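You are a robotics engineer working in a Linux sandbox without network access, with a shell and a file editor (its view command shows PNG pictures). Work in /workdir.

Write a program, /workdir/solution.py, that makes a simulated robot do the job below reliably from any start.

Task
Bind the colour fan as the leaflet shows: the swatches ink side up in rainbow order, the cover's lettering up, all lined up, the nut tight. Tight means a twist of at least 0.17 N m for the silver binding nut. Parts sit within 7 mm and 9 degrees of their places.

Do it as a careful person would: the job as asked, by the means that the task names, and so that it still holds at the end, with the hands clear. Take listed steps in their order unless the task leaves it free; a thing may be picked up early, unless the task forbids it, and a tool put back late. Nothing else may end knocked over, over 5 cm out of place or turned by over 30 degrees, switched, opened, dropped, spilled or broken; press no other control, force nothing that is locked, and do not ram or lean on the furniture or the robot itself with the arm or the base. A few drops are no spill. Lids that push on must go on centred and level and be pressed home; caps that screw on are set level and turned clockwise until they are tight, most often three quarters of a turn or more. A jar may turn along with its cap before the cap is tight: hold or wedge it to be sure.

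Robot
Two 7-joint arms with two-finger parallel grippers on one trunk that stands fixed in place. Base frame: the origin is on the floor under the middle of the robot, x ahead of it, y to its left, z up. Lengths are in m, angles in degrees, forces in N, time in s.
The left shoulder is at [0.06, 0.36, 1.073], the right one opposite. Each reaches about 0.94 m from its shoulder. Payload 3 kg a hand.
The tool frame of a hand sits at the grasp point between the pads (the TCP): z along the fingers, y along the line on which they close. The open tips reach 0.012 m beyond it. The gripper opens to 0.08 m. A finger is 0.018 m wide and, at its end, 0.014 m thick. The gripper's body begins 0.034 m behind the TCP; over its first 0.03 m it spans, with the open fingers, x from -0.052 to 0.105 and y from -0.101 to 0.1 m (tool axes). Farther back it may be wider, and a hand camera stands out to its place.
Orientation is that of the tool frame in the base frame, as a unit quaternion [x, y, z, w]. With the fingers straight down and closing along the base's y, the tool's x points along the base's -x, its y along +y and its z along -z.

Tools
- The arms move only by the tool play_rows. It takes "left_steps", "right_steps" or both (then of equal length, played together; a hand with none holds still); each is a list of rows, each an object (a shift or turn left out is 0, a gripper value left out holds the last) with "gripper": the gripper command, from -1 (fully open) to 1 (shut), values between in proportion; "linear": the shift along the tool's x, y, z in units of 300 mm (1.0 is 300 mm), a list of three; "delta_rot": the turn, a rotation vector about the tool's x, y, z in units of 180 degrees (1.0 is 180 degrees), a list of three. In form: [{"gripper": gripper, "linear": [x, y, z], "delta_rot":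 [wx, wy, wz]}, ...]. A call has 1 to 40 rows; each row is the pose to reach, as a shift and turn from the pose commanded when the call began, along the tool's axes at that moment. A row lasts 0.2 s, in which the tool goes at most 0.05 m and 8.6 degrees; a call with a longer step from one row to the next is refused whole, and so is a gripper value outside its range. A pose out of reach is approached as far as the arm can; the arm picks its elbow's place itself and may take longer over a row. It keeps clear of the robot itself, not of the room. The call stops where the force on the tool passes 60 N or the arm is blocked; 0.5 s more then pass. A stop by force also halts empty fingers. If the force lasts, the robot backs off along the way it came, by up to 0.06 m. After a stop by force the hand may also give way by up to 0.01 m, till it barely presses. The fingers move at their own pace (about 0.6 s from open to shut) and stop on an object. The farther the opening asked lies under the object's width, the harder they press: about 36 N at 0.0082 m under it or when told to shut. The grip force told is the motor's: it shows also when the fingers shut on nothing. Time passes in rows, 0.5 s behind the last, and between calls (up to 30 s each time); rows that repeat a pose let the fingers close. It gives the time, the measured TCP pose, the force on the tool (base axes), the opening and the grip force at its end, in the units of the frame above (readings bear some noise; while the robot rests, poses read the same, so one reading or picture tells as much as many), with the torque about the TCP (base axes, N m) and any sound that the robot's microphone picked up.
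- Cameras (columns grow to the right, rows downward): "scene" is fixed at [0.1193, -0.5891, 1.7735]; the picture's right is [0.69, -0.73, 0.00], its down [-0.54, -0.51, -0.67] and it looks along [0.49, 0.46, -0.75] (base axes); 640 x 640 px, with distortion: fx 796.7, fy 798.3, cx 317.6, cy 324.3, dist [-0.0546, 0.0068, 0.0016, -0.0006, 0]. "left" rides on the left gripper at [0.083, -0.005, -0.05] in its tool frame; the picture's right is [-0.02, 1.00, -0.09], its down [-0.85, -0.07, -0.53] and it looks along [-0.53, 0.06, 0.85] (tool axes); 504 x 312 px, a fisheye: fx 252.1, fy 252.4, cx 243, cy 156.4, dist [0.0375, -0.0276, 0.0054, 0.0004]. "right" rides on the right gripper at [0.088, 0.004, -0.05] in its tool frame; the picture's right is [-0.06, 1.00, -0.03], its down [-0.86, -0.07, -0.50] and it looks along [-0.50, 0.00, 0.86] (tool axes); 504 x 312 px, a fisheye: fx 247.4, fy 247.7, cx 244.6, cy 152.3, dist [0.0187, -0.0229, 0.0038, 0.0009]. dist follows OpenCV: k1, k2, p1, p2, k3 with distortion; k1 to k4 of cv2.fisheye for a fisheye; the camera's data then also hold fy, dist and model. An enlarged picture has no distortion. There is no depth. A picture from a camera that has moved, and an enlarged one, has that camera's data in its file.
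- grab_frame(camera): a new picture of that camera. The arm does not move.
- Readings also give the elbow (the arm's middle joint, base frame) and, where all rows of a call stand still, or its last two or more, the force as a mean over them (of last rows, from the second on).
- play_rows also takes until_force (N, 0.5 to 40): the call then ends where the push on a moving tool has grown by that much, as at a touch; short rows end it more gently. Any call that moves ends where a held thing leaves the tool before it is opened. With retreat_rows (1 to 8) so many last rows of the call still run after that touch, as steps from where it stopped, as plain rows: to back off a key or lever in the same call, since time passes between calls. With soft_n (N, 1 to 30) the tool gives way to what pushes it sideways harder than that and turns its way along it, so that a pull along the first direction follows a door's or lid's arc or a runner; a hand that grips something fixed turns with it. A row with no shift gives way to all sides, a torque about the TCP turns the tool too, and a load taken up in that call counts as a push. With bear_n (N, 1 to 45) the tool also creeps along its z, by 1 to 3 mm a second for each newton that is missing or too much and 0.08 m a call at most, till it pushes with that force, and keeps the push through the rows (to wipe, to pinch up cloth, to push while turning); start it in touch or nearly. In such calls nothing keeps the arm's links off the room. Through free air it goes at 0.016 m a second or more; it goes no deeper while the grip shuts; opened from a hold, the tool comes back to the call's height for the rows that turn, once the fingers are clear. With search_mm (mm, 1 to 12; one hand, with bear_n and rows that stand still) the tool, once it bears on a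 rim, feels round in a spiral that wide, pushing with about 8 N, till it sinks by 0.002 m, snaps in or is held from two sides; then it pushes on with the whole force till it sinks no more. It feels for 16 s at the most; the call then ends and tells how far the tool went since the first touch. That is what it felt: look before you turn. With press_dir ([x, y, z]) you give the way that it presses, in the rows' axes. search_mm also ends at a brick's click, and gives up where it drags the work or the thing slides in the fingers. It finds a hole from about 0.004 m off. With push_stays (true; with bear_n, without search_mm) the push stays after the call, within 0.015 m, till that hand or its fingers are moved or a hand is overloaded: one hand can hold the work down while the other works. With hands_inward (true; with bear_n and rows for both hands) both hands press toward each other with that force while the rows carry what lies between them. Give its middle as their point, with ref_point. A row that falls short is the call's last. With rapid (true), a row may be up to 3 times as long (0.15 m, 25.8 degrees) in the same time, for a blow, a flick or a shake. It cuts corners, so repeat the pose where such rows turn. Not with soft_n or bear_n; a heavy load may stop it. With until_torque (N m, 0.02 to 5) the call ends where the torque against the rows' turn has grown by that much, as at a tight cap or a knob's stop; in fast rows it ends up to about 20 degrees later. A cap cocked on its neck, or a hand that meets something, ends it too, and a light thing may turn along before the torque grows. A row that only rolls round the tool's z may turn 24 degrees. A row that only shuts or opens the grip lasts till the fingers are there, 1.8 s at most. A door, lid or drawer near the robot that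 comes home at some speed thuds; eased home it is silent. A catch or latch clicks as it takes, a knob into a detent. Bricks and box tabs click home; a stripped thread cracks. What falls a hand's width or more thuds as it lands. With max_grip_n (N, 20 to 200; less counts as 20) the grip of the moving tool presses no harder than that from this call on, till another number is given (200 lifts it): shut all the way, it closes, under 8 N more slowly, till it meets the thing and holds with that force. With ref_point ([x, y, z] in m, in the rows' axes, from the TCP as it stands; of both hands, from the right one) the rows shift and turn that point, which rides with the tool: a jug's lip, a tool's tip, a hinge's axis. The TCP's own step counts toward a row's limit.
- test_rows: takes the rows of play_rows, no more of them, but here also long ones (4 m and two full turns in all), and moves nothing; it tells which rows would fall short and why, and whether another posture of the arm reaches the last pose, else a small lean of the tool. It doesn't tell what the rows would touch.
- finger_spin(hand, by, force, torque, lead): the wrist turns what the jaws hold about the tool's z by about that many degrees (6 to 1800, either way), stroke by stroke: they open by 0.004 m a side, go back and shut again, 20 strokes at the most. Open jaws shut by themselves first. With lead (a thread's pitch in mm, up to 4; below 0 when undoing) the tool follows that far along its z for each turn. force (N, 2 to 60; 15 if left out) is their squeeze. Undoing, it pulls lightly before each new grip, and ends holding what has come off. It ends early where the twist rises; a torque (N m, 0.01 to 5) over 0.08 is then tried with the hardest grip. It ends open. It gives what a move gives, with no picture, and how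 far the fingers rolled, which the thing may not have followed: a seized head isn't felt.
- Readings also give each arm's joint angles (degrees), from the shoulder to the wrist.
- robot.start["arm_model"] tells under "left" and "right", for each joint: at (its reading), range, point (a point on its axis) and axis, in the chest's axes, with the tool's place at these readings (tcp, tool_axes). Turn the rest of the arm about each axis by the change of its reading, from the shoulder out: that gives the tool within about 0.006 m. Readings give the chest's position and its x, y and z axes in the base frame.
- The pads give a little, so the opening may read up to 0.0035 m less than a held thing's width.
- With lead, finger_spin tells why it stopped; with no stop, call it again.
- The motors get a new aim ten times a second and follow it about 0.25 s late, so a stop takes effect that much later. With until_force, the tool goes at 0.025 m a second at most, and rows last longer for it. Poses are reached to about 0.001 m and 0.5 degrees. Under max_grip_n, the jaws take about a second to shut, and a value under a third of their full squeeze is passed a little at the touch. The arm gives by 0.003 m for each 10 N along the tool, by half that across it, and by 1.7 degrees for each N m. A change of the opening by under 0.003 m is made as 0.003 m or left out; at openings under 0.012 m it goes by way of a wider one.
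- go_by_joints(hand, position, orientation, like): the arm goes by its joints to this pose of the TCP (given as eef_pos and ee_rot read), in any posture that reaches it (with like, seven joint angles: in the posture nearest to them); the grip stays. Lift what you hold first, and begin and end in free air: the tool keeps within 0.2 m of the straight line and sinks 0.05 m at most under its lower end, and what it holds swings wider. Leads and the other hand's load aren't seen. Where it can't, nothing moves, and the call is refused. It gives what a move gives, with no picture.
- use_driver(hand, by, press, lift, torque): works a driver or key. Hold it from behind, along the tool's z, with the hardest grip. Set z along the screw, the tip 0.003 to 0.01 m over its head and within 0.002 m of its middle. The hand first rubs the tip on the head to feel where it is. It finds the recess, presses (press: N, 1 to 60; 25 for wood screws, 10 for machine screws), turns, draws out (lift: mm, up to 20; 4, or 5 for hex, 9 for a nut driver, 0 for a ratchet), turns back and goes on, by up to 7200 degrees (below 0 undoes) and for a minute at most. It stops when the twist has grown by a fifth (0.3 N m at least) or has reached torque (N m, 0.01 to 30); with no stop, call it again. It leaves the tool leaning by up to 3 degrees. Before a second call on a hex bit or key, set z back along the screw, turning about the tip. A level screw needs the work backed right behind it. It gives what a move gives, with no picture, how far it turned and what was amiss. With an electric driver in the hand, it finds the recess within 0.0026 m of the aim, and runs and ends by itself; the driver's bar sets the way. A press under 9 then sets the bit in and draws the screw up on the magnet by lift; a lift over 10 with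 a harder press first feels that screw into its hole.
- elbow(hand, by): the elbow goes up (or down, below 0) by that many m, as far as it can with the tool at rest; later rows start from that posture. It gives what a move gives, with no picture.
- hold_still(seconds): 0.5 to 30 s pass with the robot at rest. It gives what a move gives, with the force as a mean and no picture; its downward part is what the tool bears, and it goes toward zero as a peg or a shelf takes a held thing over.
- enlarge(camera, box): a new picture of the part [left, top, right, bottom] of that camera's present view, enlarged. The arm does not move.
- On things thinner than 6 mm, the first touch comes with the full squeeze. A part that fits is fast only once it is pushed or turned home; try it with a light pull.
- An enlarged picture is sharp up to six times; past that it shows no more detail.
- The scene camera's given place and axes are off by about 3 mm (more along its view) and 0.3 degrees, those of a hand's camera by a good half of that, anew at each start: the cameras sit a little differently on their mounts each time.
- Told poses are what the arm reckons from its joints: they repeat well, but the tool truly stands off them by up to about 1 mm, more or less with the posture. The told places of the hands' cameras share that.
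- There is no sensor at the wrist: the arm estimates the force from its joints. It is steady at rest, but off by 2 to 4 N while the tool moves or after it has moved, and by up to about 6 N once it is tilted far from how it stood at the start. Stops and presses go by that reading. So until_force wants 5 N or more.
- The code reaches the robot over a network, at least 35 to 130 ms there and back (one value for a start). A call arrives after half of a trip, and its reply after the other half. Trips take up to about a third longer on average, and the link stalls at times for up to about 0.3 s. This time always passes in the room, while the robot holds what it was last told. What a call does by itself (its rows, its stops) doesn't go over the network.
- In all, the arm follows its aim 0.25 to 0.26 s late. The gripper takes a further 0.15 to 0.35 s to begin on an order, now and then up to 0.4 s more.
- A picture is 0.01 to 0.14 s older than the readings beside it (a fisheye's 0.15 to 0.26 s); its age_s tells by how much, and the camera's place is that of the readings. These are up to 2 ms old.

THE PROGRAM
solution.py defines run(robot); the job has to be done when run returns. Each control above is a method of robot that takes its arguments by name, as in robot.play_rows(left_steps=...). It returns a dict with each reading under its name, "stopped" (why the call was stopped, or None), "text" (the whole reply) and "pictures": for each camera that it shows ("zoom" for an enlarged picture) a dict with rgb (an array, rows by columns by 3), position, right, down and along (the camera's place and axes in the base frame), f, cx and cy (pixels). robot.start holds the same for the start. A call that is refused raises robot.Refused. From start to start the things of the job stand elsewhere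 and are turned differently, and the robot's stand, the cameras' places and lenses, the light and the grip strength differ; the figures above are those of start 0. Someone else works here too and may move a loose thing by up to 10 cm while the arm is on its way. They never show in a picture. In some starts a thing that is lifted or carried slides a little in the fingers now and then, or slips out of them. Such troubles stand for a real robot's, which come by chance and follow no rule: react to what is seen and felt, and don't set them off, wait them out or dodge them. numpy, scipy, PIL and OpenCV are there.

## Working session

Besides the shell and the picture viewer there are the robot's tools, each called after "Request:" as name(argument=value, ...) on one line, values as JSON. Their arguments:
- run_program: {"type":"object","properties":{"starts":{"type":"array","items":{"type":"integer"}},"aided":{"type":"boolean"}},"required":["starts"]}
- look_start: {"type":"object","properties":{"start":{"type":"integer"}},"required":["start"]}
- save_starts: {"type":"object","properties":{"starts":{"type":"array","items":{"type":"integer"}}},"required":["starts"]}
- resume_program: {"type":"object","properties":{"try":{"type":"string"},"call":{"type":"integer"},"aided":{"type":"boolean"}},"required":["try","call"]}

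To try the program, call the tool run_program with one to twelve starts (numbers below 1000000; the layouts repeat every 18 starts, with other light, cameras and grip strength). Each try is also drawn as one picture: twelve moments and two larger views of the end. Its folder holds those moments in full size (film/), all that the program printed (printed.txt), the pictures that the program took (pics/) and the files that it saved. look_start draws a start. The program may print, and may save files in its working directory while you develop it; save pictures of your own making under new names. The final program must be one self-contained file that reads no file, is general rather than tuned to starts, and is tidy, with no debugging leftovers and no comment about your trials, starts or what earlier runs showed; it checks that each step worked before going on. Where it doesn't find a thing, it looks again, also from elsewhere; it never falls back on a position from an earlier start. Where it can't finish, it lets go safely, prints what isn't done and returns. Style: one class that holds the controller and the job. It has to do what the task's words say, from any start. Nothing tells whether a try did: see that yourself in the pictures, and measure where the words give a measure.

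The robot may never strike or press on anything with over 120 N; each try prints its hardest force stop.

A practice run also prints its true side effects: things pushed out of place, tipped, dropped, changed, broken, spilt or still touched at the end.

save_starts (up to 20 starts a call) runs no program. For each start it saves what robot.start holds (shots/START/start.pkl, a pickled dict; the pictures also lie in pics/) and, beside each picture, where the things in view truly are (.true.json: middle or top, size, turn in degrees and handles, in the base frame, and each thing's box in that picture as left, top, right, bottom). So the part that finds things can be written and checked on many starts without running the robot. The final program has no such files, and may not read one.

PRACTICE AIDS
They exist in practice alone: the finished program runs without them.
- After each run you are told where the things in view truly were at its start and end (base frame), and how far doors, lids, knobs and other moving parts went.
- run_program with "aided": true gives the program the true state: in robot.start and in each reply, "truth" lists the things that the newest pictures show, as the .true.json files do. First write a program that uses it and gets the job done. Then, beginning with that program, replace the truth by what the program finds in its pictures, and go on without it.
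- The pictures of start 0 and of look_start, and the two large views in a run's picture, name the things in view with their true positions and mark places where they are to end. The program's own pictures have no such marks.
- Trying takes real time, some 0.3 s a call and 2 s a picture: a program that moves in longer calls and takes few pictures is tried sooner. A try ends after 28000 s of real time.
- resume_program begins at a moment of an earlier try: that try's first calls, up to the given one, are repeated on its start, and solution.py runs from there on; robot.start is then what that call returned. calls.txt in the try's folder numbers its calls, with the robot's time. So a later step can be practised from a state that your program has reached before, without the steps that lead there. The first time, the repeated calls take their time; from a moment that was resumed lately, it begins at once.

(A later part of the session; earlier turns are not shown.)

Request:
run_program(starts=[0], aided=true)

```text
start 0: the program ran to its end; ended at 431 s after 328 calls; force stops 0; side effects: none; picture: runs/015_start0/film.png
truly, at the start (base frame, m): fan back cover middle [0.602, -0.249, 0.761], turned 33.0 degrees; purple swatch middle [0.76, -0.17, 0.753], turned -4.0 degrees; blue swatch middle [0.731, -0.387, 0.753], turned 177.0 degrees; teal swatch middle [0.747, -0.247, 0.753], turned 177.0 degrees; green swatch middle [0.751, 0.374, 0.753], turned -164.0 degrees; yellow swatch middle [0.74, 0.298, 0.753], turned -3.0 degrees; orange swatch middle [0.734, 0.154, 0.753], turned -11.0 degrees; red swatch middle [0.737, -0.312, 0.753], turned 170.0 degrees; fan front cover middle [0.739, 0.225, 0.753], turned -1.0 degrees; silver binding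 nut middle [0.721, 0.056, 0.747], turned -83.0 degrees; drying rack middle [0.747, 0.262, 0.744], turned -93.0 degrees
truly, at the end (base frame, m): fan back cover middle [0.631, -0.058, 0.761], turned -3.0 degrees; purple swatch middle [0.63, -0.058, 0.748], turned -3.0 degrees; blue swatch middle [0.63, -0.057, 0.751], turned -3.0 degrees; teal swatch middle [0.631, -0.059, 0.754], turned -5.0 degrees; green swatch middle [0.631, -0.06, 0.757], turned -5.0 degrees; yellow swatch middle [0.631, -0.059, 0.76], turned -4.0 degrees; orange swatch middle [0.631, -0.059, 0.763], turned -4.0 degrees; red swatch middle [0.631, -0.057, 0.766], turned -2.0 degrees; fan front cover middle [0.631, -0.056, 0.77], turned -1.0 degrees; silver binding nut middle [0.721, 0.056, 0.747], turned -83.0 degrees
```

```bash
cd /workdir && grep -E "SURVEY|TRUE|TROUBLE|END|CRASH|SAVED|SOUND" runs/015_start0/log.txt | cut -c1-200 | head -40
```

```text
SURVEY 0.7379452698802544 1.0233116067675274 {'left': '[1.4 1.9 -1.2]', 'right': '[-1.8 2.0 0.4]'} []
TRUE 0.738 1.0333333333333334
SAVED 16 back cover
SAVED 34 back cover
SAVED 64 purple
SAVED 94 blue
SAVED 124 teal
TROUBLE thread the green slipped out of the fingers # 141 v 37
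SAVED 201 green
SAVED 232 yellow
SAVED 262 orange
SAVED 293 red
SAVED 327 front cover
SAVED 327 front cover
SAVED 328 front cover
SAVED 328 front cover
END 430.9 386 12 ['back cover', 'purple', 'blue', 'teal', 'green', 'yellow', 'orange', 'red', 'front cover']
```

```bash
cd /workdir && ls && wc -l src/*.py dev.py build.py && cat src/a_head.py && cat build.py && cat dev.py
```

```text
build.py
core.py
data
dev.py
exp_ctl.py
lib0.py
mont.py
pics
run_stack.py
runs
shots
solution.py
src
start0
t_close.py
t_col.py
t_dim.py
t_find.py
t_find2.py
t_fit.py
t_map.py
t_nut.py
t_ortho.py
t_pad.py
t_pad2.py
t_post.py
t_sheet.py
t_show.py
view
   57 src/a_head.py
  211 src/b_vision.py
   47 src/c_round.py
  124 src/d_find.py
   85 src/e_hand.py
  542 src/f_class.py
    0 src/g_nut.py
   63 dev.py
    5 build.py
 1134 total
"""Binds the colour fan: seven swatches and the front cover go onto the back cover's post, then the nut."""
from types import SimpleNamespace

import cv2
import numpy as np
from scipy.spatial.transform import Rotation

ORDER = ("purple", "blue", "teal", "green", "yellow", "orange", "red", "front cover")
BACK = "back cover"
NUT = "nut"
HANDS = ("left", "right")
SIDE = {"left": 1, "right": -1}
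UP = np.array([0.0, 0.0, 1.0])
FLIP = np.diag([1.0, -1.0, -1.0])
DOWN = np.diag([-1.0, 1.0, -1.0])

# The parts' shapes in m at a scale of 1; the scale itself is measured.
# A plate's frame lies in the middle of its top face, with x toward the hole or post and z up.
LENGTH, WIDTH, CORNER = 0.120, 0.040, 0.005
HOLE_X, HOLE_RADIUS = 0.044, 0.0043
THICKNESS = {**dict.fromkeys(ORDER, 0.003), "front cover": 0.004, BACK: 0.008}
POST_TOP = 0.044
POST_SHAPE = np.array([(0.004, -0.014), (0.004, -0.001), (0.0032, 0.0)])
NUT_RADIUS, NUT_RIM, NUT_TOP = 0.0125, 0.0125, 0.018
RACK_TOP = 0.013
LEAFLET_LEAN = 0.72

# Edges of a black finger pad that its hand's camera sees, in the tool frame with the jaws shut.
PAD_EDGES = np.array([[(0.009, 0.0095, -0.003), (0.009, 0.0095, 0.008)],
                      [(0.009, 0.008, 0.0097), (0.009, 0.001, 0.0097)]])

# Colours against the table's: log(R/G) and log(B/G), their spread along and across
# that direction, then log brightness and its spread.
COLOURS = {
    "purple": (0.42, 0.78, 0.22, 0.07, -0.25, 0.45),
    "blue": (-0.23, 0.57, 0.17, 0.07, -0.2, 0.45),
    "teal": (-0.75, 0.12, 0.24, 0.07, -0.25, 0.45),
    "green": (-0.43, -0.45, 0.22, 0.06, -0.3, 0.45),
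    "yellow": (0.16, -0.85, 0.22, 0.05, -0.1, 0.4),
    "orange": (0.47, -0.45, 0.15, 0.06, -0.05, 0.3),
    "red": (0.81, 0.08, 0.2, 0.07, -0.3, 0.45),
    "brown": (0.31, -0.10, 0.06, 0.06, -0.7, 0.3),
    "wood": (0.25, -0.32, 0.08, 0.04, -0.15, 0.35),
    "grey": (0.07, 0.11, 0.05, 0.04, -0.3, 0.8),
    "table": (0.0, -0.001, 0.04, 0.04, -0.1, 0.35),
}
PAINT = {**{name: name for name in ORDER}, "front cover": "brown", BACK: "brown"}


TIP = 0.012
SHOULDER = {hand: np.array([0.06, 0.36 * SIDE[hand], 1.073]) for hand in HANDS}

# The part of the room that is searched: cell size, then the ranges of x, y and z.
CELL = 0.003
WORK_DEPTHS, WORK_WIDTHS, WORK_HEIGHTS = (0.46, 1.12), (-0.72, 0.72), (0.66, 0.83)
TRAVEL_HEIGHT = 0.078
GRIP_DEPTH = 0.008
import sys
s=''.join(open(f'src/{n}.py').read() for n in('a_head','b_vision','c_round','d_find','e_hand','f_class')).replace('#NUT\n',open('src/g_nut.py').read())
open('core.py','w').write(s)
for f in sys.argv[1:]: s+=open(f).read()
compile(s,'solution.py','exec'); open('solution.py','w').write(s)


import pickle, sys, time, traceback
LOG=open('log.txt','w')
def log(*a): print(*a,file=LOG,flush=True)
def mm(v): return '['+' '.join(f'{x*1e3:.1f}' for x in v)+']'
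def show(x):
    if isinstance(x,SimpleNamespace):
        if hasattr(x,'rgb'): return f'v{x.n}'
        return f"<{getattr(x,'name','')}{mm(x.p)} h{heading(x.R):.1f} t{tilt(x):.1f}"+''.join(f" {k[:3]}={getattr(x,k):.3g}" for k in('support','cost','opening') if hasattr(x,k))+(' '+x.hand if hasattr(x,'hand') else '')+'>'
    if isinstance(x,np.ndarray) and x.shape==(3,): return mm(x)
    if isinstance(x,(list,tuple)): return '('+','.join(map(show,x))+')'
    if isinstance(x,float): return f'{x:.4g}'
    return str(x) if isinstance(x,(str,int,bool,np.bool_,type(None))) else '.'
class Dev(FanBinder):
    def __init__(s,robot):
        super().__init__(robot); s.n=0; s.calls=0; s.T={}; s.depth=0
    def call(s,control,**kw):
        s.calls+=1; r=super().call(control,**kw)
        for t in r.get('truth',[]): s.T[t['name'].replace('fan ','').replace(' swatch','').replace('silver binding ','')]=t
        if control=='enlarge': s.pic=r['pictures']['zoom']
        else:
            h=kw.get('hand') or ('left' if 'left_steps' in kw else 'right'); t=s.tool(h)
            log(' '*s.depth+f"#{s.calls} {control} {h} {mm(t.p)} y{heading(t.R@DOWN):.1f} t{tilt(t):.1f} F{r[h+'_contact_force']} Mz{r[h+'_moment'][2]} w{r[h+'_width']} g{r[h+'_grasp_force']} @{r['clock']} {(r['stopped'] or '')[:110]}"+(' TEXT '+' / '.join(l for l in r['text'].split('\n') if not l.startswith(('left_','right_','chest','clock'))) if control!='play_rows' or 'search_mm' in kw else '')+''.join(f' SOUND {v}' for k,v in r.items() if 'sound' in k or 'heard' in k or 'micro' in k))
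        return r
    def look(s,hand):
        v=super().look(hand); s.n+=1; v.n=s.n
        pic=dict(s.pic); rgb=pic.pop('rgb'); cv2.imwrite(f'v{s.n:03d}.jpg',np.asarray(rgb,np.uint8)[:,:,::-1],[cv2.IMWRITE_JPEG_QUALITY,95,cv2.IMWRITE_JPEG_SAMPLING_FACTOR,0x111111])
        with open('views.pkl','ab') as f: pickle.dump((s.n,pic,frame(v.p,v.R),v.tool,v.opening,hand,s.held[hand]),f)
        return v
    def survey(s):
        super().survey(); log('SURVEY',s.table,s.scale,{h:mm(e) for h,e in s.camera_error.items()},[n for n in (BACK,*ORDER,NUT) if n not in s.parts])
        if BACK in s.T: log('TRUE',s.T[BACK]['foot_top_z'][0],s.T[BACK]['size'][0]/0.12)
    def persist(s,step,*a):
        r=super().persist(step,*a); s.save(); return r
    def save(s):
        with open('states.pkl','ab') as f: pickle.dump({k:v for k,v in vars(s).items() if k not in('robot','pic','area','reading')},f)
        log('SAVED',s.calls,s.stacked[-1])
def traced(name):
    f=getattr(Dev,name)
    def g(s,*a,**k):
        if name in OPEN: log(' '*s.depth+name.upper(),*map(show,a))
        s.depth+=1
        try: r=f(s,*a,**k)
        except Trouble as e:
            if not hasattr(e,'seen'): e.seen=1; log('TROUBLE',name,e,'#',s.calls,'v',s.n)
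            raise
        finally: s.depth-=1
        more=''
        if name=='check_load': more=show(s.held[a[0]])
        if name=='find' and a[0] in s.T: t=s.T[a[0]]; more=f"true {t['centre']} {wrap(t['yaw']+180)} {t['tilt']}"
        if name=='sight_post': more=show(s.top)+mm(place(s.top,[HOLE_X*s.scale,0,0]))
        if r is not None: log(' '*s.depth+name,'->',show(r),f'v{s.n}',more)
        return r
    setattr(Dev,name,g)
OPEN=('take','put_down','push','fetch','place_stack','thread','add_plate','square','fetch_nut','set_nut','tighten','bind','inspect','turn_over')
for _n in OPEN+('find','note','choose_grip','choose_spot','check_load','sight_post'):
    if hasattr(Dev,_n): traced(_n)
def run(robot):
    t=time.time(); d=Dev(robot)
    try: d.run()
    except Exception: log('CRASH',traceback.format_exc()); raise
    log('END',d.reading['clock'],round(time.time()-t),round(time.process_time()),d.stacked)
```

```bash
cd /workdir && cat src/f_class.py
```

```text
class Trouble(Exception):
    """A step did not work out."""


class FanBinder:
    """Controls the two arms and does the job."""

    def __init__(self, robot):
        self.robot = robot
        self.reading = robot.start
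        self.aim = {hand: self.tool(hand) for hand in HANDS}
        self.mount = {}
        self.camera_error = {hand: np.zeros(3) for hand in HANDS}
        self.table = float(np.mean(WORK_HEIGHTS))
        self.area = lattice(np.arange(*WORK_DEPTHS, CELL), np.arange(*WORK_WIDTHS, CELL), [self.table])[:, :, 0]
        self.allowed = np.ones(self.area.shape[:2], bool)
        self.bare = (np.abs(self.area[..., 0] - 0.74) < 0.1) & (np.abs(self.area[..., 1]) < 0.55)
        self.leaflet = np.zeros((0, 3))
        self.racks = np.zeros(self.area.shape[:2], bool)
        self.scale = 1.0
        self.parts = {}
        self.stacked = [BACK]
        self.held = dict.fromkeys(HANDS)
        self.failed_grips = []

    # Moving

    def call(self, control, **arguments):
        try:
            reply = getattr(self.robot, control)(**arguments)
        except self.robot.Refused as refusal:
            raise Trouble(f"the robot refused a step ({refusal})") from refusal
        if "left_eef_pos" in reply:
            self.reading = reply
        return reply

    def tool(self, hand):
        return frame(self.reading[f"{hand}_eef_pos"], Rotation.from_quat(self.reading[f"{hand}_ee_rot"]).as_matrix())

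    def opening(self, hand):
        return self.reading[f"{hand}_width"]

    def move(self, hand, goal, step=0.04, settle=0, **options):
        """Moves a hand on a straight line, turning within its wrist's range. Tells whether it got there."""
        start = self.aim[hand]
        (lean_a, roll_a, _), (lean_b, roll_b, _) = lean_and_roll(hand, start), lean_and_roll(hand, goal)
        swing = np.hypot(roll_b - roll_a, np.degrees(np.linalg.norm(lean_b - lean_a)))
        count = int(np.clip(np.ceil(max(np.linalg.norm(goal.p - start.p) / step, swing / 8.1)), 1, 40))
        rows = []
        for part in ([k / count for k in range(1, count + 1)] + [1.0] * settle)[:40]:
            axes = (Rotation.from_rotvec(lean_a + part * (lean_b - lean_a)).as_matrix()
                    @ turn("z", roll_a + part * (roll_b - roll_a)) @ DOWN)
            rows.append({"linear": ((goal.p - start.p) @ start.R * part / 0.3).tolist(),
                         "delta_rot": (Rotation.from_matrix(start.R.T @ axes).as_rotvec() / np.pi).tolist()})
        stopped = self.call("play_rows", **{f"{hand}_steps": rows}, **options)["stopped"]
        tool = self.tool(hand)
        arrived = not stopped and np.linalg.norm(tool.p - goal.p) < 0.004 and angle_between(tool.R, goal.R) < 3
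        # Rows count from the commanded pose, which is not told, so it is tracked and drawn toward the measured one.
        drift = Rotation.from_matrix(goal.R.T @ tool.R).as_rotvec()
        self.aim[hand] = frame(0.8 * goal.p + 0.2 * tool.p, goal.R @ Rotation.from_rotvec(0.2 * drift).as_matrix()) if arrived else tool
        load = self.held[hand]
        if load and ("left the tool" in (stopped or "") or self.opening(hand) < load.width - 0.005):
            self.held[hand] = None
            self.parts[load.name] = absolute(shifted(tool, (self.table + 0.012 - tool.p[2]) * UP), load)
            raise Trouble(f"the {load.name} slipped out of the fingers")
        if not arrived and not options:
            raise Trouble(f"the {hand} arm was held up")
        return arrived

    def feel(self, hand, goal, step=0.0015):
        """Moves slowly and stops at a touch. Tells whether the way was free."""
        return self.move(hand, goal, step, until_force=5)

    def rise(self, hand, height=TRAVEL_HEIGHT):
        missing = self.table + height - self.aim[hand].p[2]
        if missing > 0.002:
            self.move(hand, shifted(self.aim[hand], missing * UP), 0.02)

    def park(self, hand):
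        rest = frame([0.42, 0.55 * SIDE[hand], self.table + 0.22], DOWN)
        if np.linalg.norm(self.aim[hand].p - rest.p) > 0.05:
            self.rise(hand)
            self.move(hand, rest)

    def travel(self, hand, goal):
        """Goes to a pose over the top of the things on the table, with the other hand out of the way."""
        self.park(HANDS[1 - HANDS.index(hand)])
        self.rise(hand)
        missing = self.table + TRAVEL_HEIGHT - goal.p[2]
        if missing > 0:
            self.move(hand, shifted(goal, missing * UP))
        self.move(hand, goal, 0.015 if missing > 0 else 0.04, settle=2)

    def jaws(self, hand, opening, force=200):
        self.call("play_rows", **{f"{hand}_steps": [{"gripper": float(np.clip(1 - opening / 0.04, -1, 1))}]}, max_grip_n=force)
        return self.opening(hand)

    def holding_at(self, hand, pose):
        """The tool pose that brings what a hand holds to a pose."""
        axes = pose.R @ self.held[hand].R.T
        return frame(pose.p - axes @ self.held[hand].p, axes)

    # Seeing

    def look(self, hand):
        picture = self.call("enlarge", camera=hand, box=[94, 0, 394, 300])["pictures"]["zoom"]
        axes = Rotation.from_matrix(np.stack([picture[key] for key in ("right", "down", "along")], 1)).as_matrix()
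        camera = frame(picture["position"], axes)
        tool = absolute(camera, self.mount.setdefault(hand, relative(camera, self.tool(hand))))
        camera = shifted(camera, -tool.R @ self.camera_error[hand])
        return make_view(picture, camera, tool, self.opening(hand), self.area[::3, ::3][self.bare[::3, ::3]])

    def sweep(self, hand, x=0.58, ys=(0.08, 0.25, 0.42)):
        """Views of a hand's half of the table."""
        self.jaws(hand, 0.06)
        views = []
        for y in ys:
            self.travel(hand, frame([x, y * SIDE[hand], self.table + 0.255], DOWN))
            views.append(self.look(hand))
        return views

    def calibrate(self, hand, views):
        """Corrects a camera's told place by where it sees its own hand's pads."""
        errors = []
        for view in views:
            whole = frame(**{**vars(view), "clear": np.ones_like(view.clear)})
            errors.append(relative(view.tool, fit_shape([whole], view.tool.p, pad_outline, [0.0064] * 3, dark=True)).p)
        self.camera_error[hand] += np.median(errors, axis=0)
        for view in views:
            view.p -= view.tool.R @ np.median(errors, axis=0)

    def survey(self):
        """Measures the table, the parts' size and the leaflet's place, and finds the parts."""
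        views = []
        for hand in HANDS:
            self.rise(hand, 0.22)
        for hand in HANDS:
            own = self.sweep(hand)
            self.calibrate(hand, own)
            views += own
        self.area[..., 2] = swatch_level(views, self.area) - 0.004
        plates = [find_plate(views, name, self.area, self.allowed, 1.0) for name in ORDER[:-1]]
        plates = [fit_plate(showing(views, face(plate)), plate, (0.004, 0.003, 0.002, 0.002, 0.001), free_scale=True)
                  for plate in plates if plate and len(showing(views, face(plate))) > 1]
        if len(plates) < 3:
            raise Trouble("the swatches were not found")
        self.scale = float(np.median([plate.scale for plate in plates])) + 0.006
        top = np.percentile([plate.p[2] for plate in plates], 70)
        self.table = self.area[..., 2] = float(top - (RACK_TOP + THICKNESS[ORDER[0]]) * self.scale)
        leaflet = find_leaflet(views, self.area)
        if leaflet:
            x, y, _ = np.moveaxis((self.area - leaflet.p) @ leaflet.R, -1, 0)
            self.allowed = (x < -0.003) | (np.abs(y) > 0.26 + x)
            sheet = lattice([-0.006], np.arange(-0.26, 0.26, 0.012), np.arange(0, 0.14, 0.012)).reshape(-1, 3)
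            self.leaflet = place(leaflet, sheet + np.outer(sheet[:, 2], [LEAFLET_LEAN, 0, 0]))
        self.note(views)
        self.bare = (overhead(views, "table", self.area) > 0.3) & self.allowed
        if BACK in self.parts:
            self.bare |= (beyond(self.parts[BACK], self.area) < 0.014) & self.allowed & ~self.racks

    def loose(self):
        """Names of the parts that lie in the open: the top of the stack and what is still to go on it."""
        held = [load.name for load in self.held.values() if load]
        return [name for name in (BACK, *ORDER, NUT) if name not in self.stacked[:-1] + held]

    def note(self, views, around=None):
        """Notes the racks and the parts that views show, on the whole table or around a point. Gives the parts' names."""
        cells = np.s_[:, :]
        if around is not None:
            middle = np.clip(np.round((around - self.area[0, 0])[:2] / CELL).astype(int), 0, self.allowed.shape)
            cells = tuple(slice(max(0, index - 60), index + 60) for index in middle)
        area, allowed = self.area[cells], self.allowed[cells]
        rails = area + RACK_TOP * self.scale * UP
        visible = sum(seen(view, view.clear, rails) for view in views) > 0.99
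        self.racks[cells][visible] = ((overhead(views, "wood", rails) > 0.6) & allowed)[visible]
        found = []
        for name in self.loose():
            if name == NUT:
                part = find_nut(views, area, allowed, self.scale)
            else:
                level = self.stack_height() if name == self.stacked[-1] else 0.011
                part = find_plate(views, name, area + level * UP, allowed, self.scale)
            if part and (name == NUT or showing(views, face(part), 0.8)):
                if name == self.stacked[-1] != BACK and part.R[:, 0] @ self.top.R[:, 0] < 0:
                    part.R = part.R @ turn("z", 180)
                self.parts[name] = part
                found.append(name)
                if name != NUT:
                    self.racks[cells][beyond(part, rails) < 0.004] = False
        return found

    def viewpoint(self, point, aside=0):
        """A free hand, and a pose from which its camera has a good view of a point of the table."""
        target = np.array([*point[:2], self.table + 0.01])
        hands = sorted((hand for hand in HANDS if not self.held[hand]), key=lambda hand: np.linalg.norm(point - SHOULDER[hand]))
        for pitch, distance in ((0, 0.095), (10, 0.095), (20, 0.1), (30, 0.11), (30, 0.2), (30, 0.3)):
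            for hand in hands:
                axes = turn("z", azimuth(hand, point) + aside) @ DOWN @ turn("y", -pitch)
                pose = frame(target - distance * axes[:, 2], axes)
                if strain(hand, pose) < 0.8:
                    return hand, pose
        raise Trouble("a part lies out of reach")

    def find(self, name):
        """Looks at a part from close by, then from another side; searches the table if it is not where it was."""
        for search in (None, (0.58, (0.08, 0.25, 0.42)), (0.5, (0.0, 0.17, 0.34, 0.55))):
            if search:
                self.note([view for hand in HANDS if not self.held[hand] for view in self.sweep(hand, *search)])
            for aside in (0, 35, -35) if name in self.parts else ():
                expected = self.parts[name].p
                hand, pose = self.viewpoint(expected, aside)
                self.travel(hand, pose)
                if name in self.note([self.look(hand)], expected):
                    part = self.parts[name]
                    if np.linalg.norm((part.p - expected)[:2]) < 0.04 and part.support > (0.25 if name == NUT else 0.6):
                        return part
        raise Trouble(f"the {name} was not found")

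    @property
    def top(self):
        return self.parts[self.stacked[-1]]

    def stack_height(self):
        return sum(THICKNESS[name] for name in self.stacked) * self.scale

    def post(self):
        """The middle of the post's top."""
        return np.array([*place(self.top, [HOLE_X * self.scale, 0, 0])[:2], self.table + POST_TOP * self.scale])

    # Planning

    def obstacles(self, without):
        """Points on the tops of all that stands on the table, but for one part."""
        clouds = [self.leaflet, self.area[self.racks] + RACK_TOP * self.scale * UP]
        for name in self.loose():
            if name in self.parts and name != without:
                part = self.parts[name]
                disc = np.concatenate([NUT_RADIUS * ring(16), 0.005 * ring(6)])
                clouds.append(part.p + (disc + NUT_TOP * UP) * self.scale if name == NUT else face(part) + 0.0015 * UP)
                if name == self.stacked[-1]:
                    clouds.append(self.post() + 0.006 * ring(6))
        return np.concatenate(clouds)

    def choose_grip(self, part, grips, gaps, extra=lambda hand, pose: 0):
        """The cheapest of some grips on a part that a hand reaches and has room for, with a gap beside each finger."""
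        obstacles = self.obstacles(part.name)
        obstacles = obstacles[np.linalg.norm(obstacles - part.p, axis=1) < 0.22]
        best, lowest = None, np.inf
        for grip in sorted(grips, key=lambda grip: grip.cost):
            if grip.cost >= lowest:
                break
            pose = absolute(part, grip)
            effort, hand = min((strain(hand, pose) + extra(hand, pose) + np.linalg.norm(pose.p - SHOULDER[hand]), hand) for hand in HANDS)
            effort += 2 * sum(np.linalg.norm(pose.p - point) < 0.008 for point in self.failed_grips)
            for gap in gaps if effort < np.inf else ():
                opening = grip.width + 2 * gap if grip.width else 0.0
                short = max(0.0, -free_advance(pose, opening, obstacles, self.table, min(gap, 0.004)))
                cost = grip.cost + effort + (0.0018 / gap) ** 2 + 2 * (short / grip.spare) ** 2
                if short < grip.spare and cost < lowest:
                    best, lowest = frame(**{**vars(grip), "hand": hand, "opening": opening, "cost": cost}), cost
        return best

    def room(self, without):
        """For each cell, how far the bare table reaches around it."""
        bare = self.bare.copy()
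        cells = np.round((self.obstacles(without) - self.area[0, 0])[:, :2] / CELL).astype(int)
        bare[tuple(np.clip(cells, 0, np.array(bare.shape) - 1).T)] = False
        return cv2.distanceTransform(np.uint8(bare), cv2.DIST_L2, 5) * CELL

    def cramp(self, room, pose):
        """How much room a part and the fingers beside it lack at a pose."""
        needs = np.array([(0, 0.05)] if pose.name == NUT else [(-0.045, 0.05), (-0.02, 0.055), (0.01, 0.05), (0.045, 0.04)])
        cells = (place(pose, np.outer(needs[:, 0], [1, 0, 0])) - self.area[0, 0])[:, 1::-1] / CELL
        return float(np.max(needs[:, 1] - sample(room, cells), initial=0))

    def choose_spot(self, part, headings, cost):
        """The best free place on the table for a part, by a cost of its pose there."""
        room = self.room(part.name)
        height = 0.0 if part.name == NUT else self.stack_height() if part.name == self.stacked[-1] else THICKNESS[part.name] * self.scale
        poses = [frame(point + height * UP, axes, name=part.name, scale=self.scale)
                 for axes in (turn("z", yaw) for yaw in headings) for point in self.area[::4, ::4][room[::4, ::4] > 0.03]]
        best, lowest = None, np.inf
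        for first, index in sorted((150 * self.cramp(room, pose) + 2 * np.linalg.norm((pose.p - part.p)[:2]), index)
                                   for index, pose in enumerate(poses)):
            if first >= lowest:
                break
            total = first + cost(poses[index])
            if total < lowest:
                best, lowest = poses[index], total
        if best is None:
            raise Trouble(f"there is no free place for the {part.name}")
        return best

    def work_strain(self, pose):
        """How hard it is for both arms to work on a stack at a pose."""
        tools = [absolute(levelled(pose), frame([along, across, 0.02], FLIP)) for along in (-0.03, 0.045) for across in (-0.035, 0.035)]
        return max(strain(hand, tool) for hand in HANDS for tool in tools)

    # Taking and putting down

    def take(self, part, grip):
        """Looks at a part once more from just over it, and takes and lifts it."""
        hand = grip.hand
        self.jaws(hand, grip.opening)
        self.travel(hand, absolute(absolute(part, grip), frame([0, 0, -0.035], np.eye(3))))
        view = self.look(hand)
        again = fit_nut([view], part, 0.006) if part.name == NUT else fit_plate([view], part)
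        if again.support < (0.2 if part.name == NUT else 0.5) or np.linalg.norm(again.p - part.p) > 0.006:
            raise Trouble(f"the {part.name} is not where it was")
        part = self.parts[part.name] = levelled(again) if tilt(again) < 2.5 or part.name in self.stacked else again
        pose = absolute(part, grip)
        self.failed_grips.append(pose.p)
        self.move(hand, shifted(pose, -0.02 * pose.R[:, 2]), 0.008)
        self.feel(hand, pose, 0.002)
        if relative(self.tool(hand), pose).p[2] > grip.spare + 0.0005:
            raise Trouble(f"the fingers did not get beside the {part.name}")
        width = self.jaws(hand, max(0.0, grip.width - 0.012))
        if abs(width + 0.001 - grip.width) > 0.003:
            self.jaws(hand, grip.opening)
            raise Trouble(f"the fingers missed the {part.name}")
        self.failed_grips.pop()
        self.held[hand] = frame(**{**vars(relative(self.tool(hand), part)), "width": width})
        self.move(hand, shifted(self.aim[hand], 0.012 * UP), 0.004)
        self.rise(hand)
        return hand

    def release(self, hand, gap=0.005):
        load, self.held[hand] = self.held[hand], None
        self.parts[load.name] = absolute(self.tool(hand), load)
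        self.jaws(hand, load.width + 2 * gap)
        self.move(hand, shifted(self.aim[hand], 0.015 * UP), 0.005)
        self.rise(hand)

    def put_down(self, hand, spot=None):
        """Sets what a hand holds on the table: at a given spot, or nearby where it is easy to take again."""
        def cost(pose):
            again = absolute(pose, frame([0, 0, 0], FLIP))
            return 2 * strain(hand, self.holding_at(hand, pose)) + 2 * min(strain(either, again) for either in HANDS)

        if spot is None:
            part = absolute(self.tool(hand), self.held[hand])
            spot = self.choose_spot(part, heading(part.R) + np.array([0, -30, 30, -60, 60]), cost)
        pose = self.holding_at(hand, spot)
        self.travel(hand, shifted(pose, 0.03 * UP))
        self.feel(hand, shifted(pose, -0.005 * UP), 0.002)
        self.release(hand)

    def check_load(self, hand):
        """Looks how a plate lies in the hand. Gives the view, with the plate masked out."""
        view, load = self.look(hand), self.held[hand]
        plate = absolute(view.tool, load)
        for reaches in ((0.008, 0.004, 0.002), (0.025, 0.015, 0.01, 0.006, 0.004, 0.002)):
            plate = fit_plate([view], fit_plate([view], plate, reaches), (0.001, 0.0005), with_hole=True)
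            if plate.support > 0.55:
                self.held[hand] = frame(**vars(relative(view.tool, plate)), width=load.width)
                hide(view, np.concatenate([face(plate, 0.002) - depth * plate.R[:, 2] for depth in (0, 0.004)]))
                return view
        raise Trouble(f"the {load.name} does not lie in the hand as it should")

    def push(self, plate):
        """Pushes a plate to where the fingers can get at it."""
        pushes = [relative(plate, push) for push in plate_pushes(plate)]
        obstacles, outlook = self.obstacles(plate.name), {}
        for push in pushes:
            if tuple(push.way) not in outlook:
                moved = shifted(plate, push.way)
                grip = self.choose_grip(moved, plate_grips(moved), (0.003,))
                blocked = (beyond(moved, obstacles) < 0) & (beyond(plate, obstacles) > 0) & (obstacles[:, 2] > plate.p[2])
                outlook[tuple(push.way)] = (grip.cost if grip else 12) + 6 * blocked.any()
            push.cost += outlook[tuple(push.way)]
        push = self.choose_grip(plate, pushes, (0.003, 0.001))
        if push is None:
            raise Trouble(f"the fingers cannot get at the {plate.name}")
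        hand, start = push.hand, absolute(plate, push)
        self.failed_grips.append(start.p)
        self.jaws(hand, 0.0)
        self.travel(hand, shifted(start, 0.025 * UP))
        if not self.feel(hand, start, 0.002):
            self.move(hand, shifted(self.aim[hand], 0.001 * UP))
        self.move(hand, shifted(self.aim[hand], push.way + 0.006 * unit(push.way)), 0.003, until_force=8)
        self.move(hand, shifted(self.aim[hand], 0.002 * UP - 0.003 * unit(push.way)))
        self.rise(hand)

    def fetch(self, name):
        """Takes a plate so that it can be threaded, by way of a push or a free spot of the table if need be."""
        for _ in range(6):
            plate = self.find(name)
            plate = levelled(plate) if tilt(plate) < 2.5 else plate
            grip = self.choose_grip(plate, plate_grips(plate), (0.004, 0.0027, 0.0016))
            if grip is None or grip.cost > 9:
                self.push(plate)
                continue
            hand = self.take(plate, grip)
            self.check_load(hand)
            if can_thread(self.held[hand], 0.003):
                return hand
            self.put_down(hand)
        raise Trouble(f"no good hold on the {name} was found")

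    # Stacking

    def place_stack(self):
        """Carries the back cover by its post to where both arms can work on it, unless it lies there already."""
        def work_cost(pose):
            return 2 * self.work_strain(pose) + abs(wrap(heading(pose.R) - 180)) / 60

        def carried(hand, pose):
            return min(3.0, strain(hand, absolute(spot, relative(top, pose))))

        for _ in range(4):
            top = levelled(self.find(self.stacked[-1]))
            spot = self.choose_spot(top, range(120, 241, 15), work_cost)
            room = self.room(top.name)
            if work_cost(top) + 150 * self.cramp(room, top) < work_cost(spot) + 150 * self.cramp(room, spot) + 1.2:
                return
            grips = round_grips((self.post() - 0.003 * UP - top.p) @ top.R, 2 * POST_SHAPE[0, 0] * self.scale, (0, -12, 12, -24, 24, -36, 36))
            grip = self.choose_grip(top, grips, (0.008,), carried)
            if grip is None:
                raise Trouble("the back cover is out of reach")
            hand = self.take(top, grip)
            self.put_down(hand, spot if strain(hand, self.holding_at(hand, spot)) <= 1 else None)
        raise Trouble("the back cover does not stay where both arms reach it")

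    def over_post(self, hand, post, across, height):
        """The tool pose that holds a plate lined up with the stack, its hole's lower rim beside or over the post's top."""
        load, axes = self.held[hand], levelled(self.top).R
        if not can_thread(load, 0.006):
            raise Trouble(f"the {load.name} has slid in the fingers")
        tool = axes @ load.R.T
        if angle_between(tool, self.aim[hand].R) < 1:
            tool = self.aim[hand].R
        hole = place(load, np.array([HOLE_X, 0, -THICKNESS[load.name]]) * self.scale)
        return frame(post + axes @ [0, across, height] - tool @ hole, tool)

    def sight_post(self, views):
        """Fits the stack and its post to views. Gives the post's top, or None if the stack is not there."""
        top = fit_plate(views, self.top)
        if top.support < 0.55 or tilt(top) > 5:
            return None
        self.parts[top.name] = top
        guess = place(top, [HOLE_X * self.scale, 0, 0]) + (POST_TOP * self.scale - self.stack_height()) * UP
        post = fit_shape(views, guess, round_outline(POST_SHAPE * self.scale, above=-0.01), (0.0008, 0.0008, 0.0024))
        return post.p if post.support > 0.45 else guess

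    def locate_post(self, hand):
        """Looks at the post past both sides of the plate in hand."""
        for _ in range(2):
            self.travel(hand, self.over_post(hand, self.post(), 0.042 * SIDE[hand] * np.sign(self.top.R[1, 1]), 0.012))
            views = [self.check_load(hand)]
            if fit_plate(views, self.top).support > 0.5:
                self.move(hand, self.over_post(hand, self.post(), -0.042 * SIDE[hand] * np.sign(self.top.R[1, 1]), 0.012), settle=2)
                post = self.sight_post(views + [self.check_load(hand)])
                if post is not None:
                    return post
            if self.work_strain(self.find(self.top.name)) > 1:
                break
        raise Trouble("the stack is not where it was")

    def thread(self, hand):
        """Brings the hole of the plate in hand over the post and lowers the plate onto the stack."""
        for _ in range(5):
            post, lag = self.locate_post(hand), np.zeros(3)
            self.move(hand, self.over_post(hand, post, 0, 0.012))
            for _ in range(4):
                self.move(hand, shifted(self.over_post(hand, post, 0, 0.007), lag), 0.006)
                self.move(hand, shifted(self.over_post(hand, post, 0, 0.0018), lag), 0.002, settle=1)
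                tool = self.check_load(hand).tool
                wanted = self.over_post(hand, post, 0, 0.0018)
                hole = place(absolute(tool, self.held[hand]), [HOLE_X * self.scale, 0, 0])
                if np.linalg.norm((hole - post)[:2]) < 0.0004:
                    break
                lag = (self.aim[hand].p - wanted.p + 0.85 * (post - hole)) * [1, 1, 0]
            free = self.feel(hand, shifted(self.aim[hand], -0.009 * UP), 0.001)
            plate = absolute(self.check_load(hand).tool, self.held[hand])
            if free and place(plate, [HOLE_X * self.scale, 0, 0])[2] < post[2] - 0.001:
                drop = plate.p[2] - self.table - self.stack_height() - THICKNESS[plate.name] * self.scale
                self.feel(hand, shifted(self.aim[hand], -drop * UP), 0.002)
                return
            self.move(hand, shifted(self.aim[hand], 0.018 * UP), 0.003)
        raise Trouble("the hole did not go over the post")

    def add_plate(self, name):
        """Puts one more plate on the post and checks that it lies on the stack."""
        if self.work_strain(self.top) > 1:
            self.place_stack()
        hand = self.fetch(name)
        self.thread(hand)
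        post = self.post()
        self.release(hand)
        self.rise(hand, 0.11)
        level = self.table + self.stack_height() + THICKNESS[name] * self.scale
        expected = levelled(shifted(self.parts[name], (level - self.parts[name].p[2]) * UP))
        self.move(hand, self.aim[hand])
        plate = fit_plate([self.look(hand)], expected, (0.012, 0.008, 0.005, 0.003, 0.0015, 0.001))
        hole = place(plate, [HOLE_X * self.scale, 0, 0])
        if plate.support < 0.5 or tilt(plate) > 5 or abs(hole[2] - level) > 0.005 or np.linalg.norm((hole - post)[:2]) > 0.008:
            raise Trouble(f"the {name} does not lie flat on the stack")
        self.parts[name] = plate
        self.stacked.append(name)
        self.failed_grips.clear()

#NUT
    # The job

    def let_go(self):
        """Puts down whatever is in the hands and lifts them clear."""
        for hand in HANDS:
            self.rise(hand)
        for hand in HANDS:
            if self.held[hand]:
                self.put_down(hand)

    def persist(self, step, *arguments):
        """Does a step, beginning it anew when it runs into trouble. Gives the last trouble if it never works."""
        trouble = None
        for _ in range(8):
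            try:
                if trouble:
                    self.let_go()
                step(*arguments)
                return None
            except Trouble as error:
                trouble = error
        return trouble

    def run(self):
        steps = [("finding the parts", self.survey), ("placing the back cover", self.place_stack),
                 *((f"adding the {name}", self.add_plate, name) for name in ORDER)]
        for index, (_, *step) in enumerate(steps):
            trouble = self.persist(*step)
            if trouble:
                print(f"Stopped because {trouble}. Not done: {', '.join(step[0] for step in steps[index:])}.")
                break
        self.persist(self.let_go)
        for hand in HANDS:
            self.persist(self.park, hand)


def run(robot):
    FanBinder(robot).run()
```

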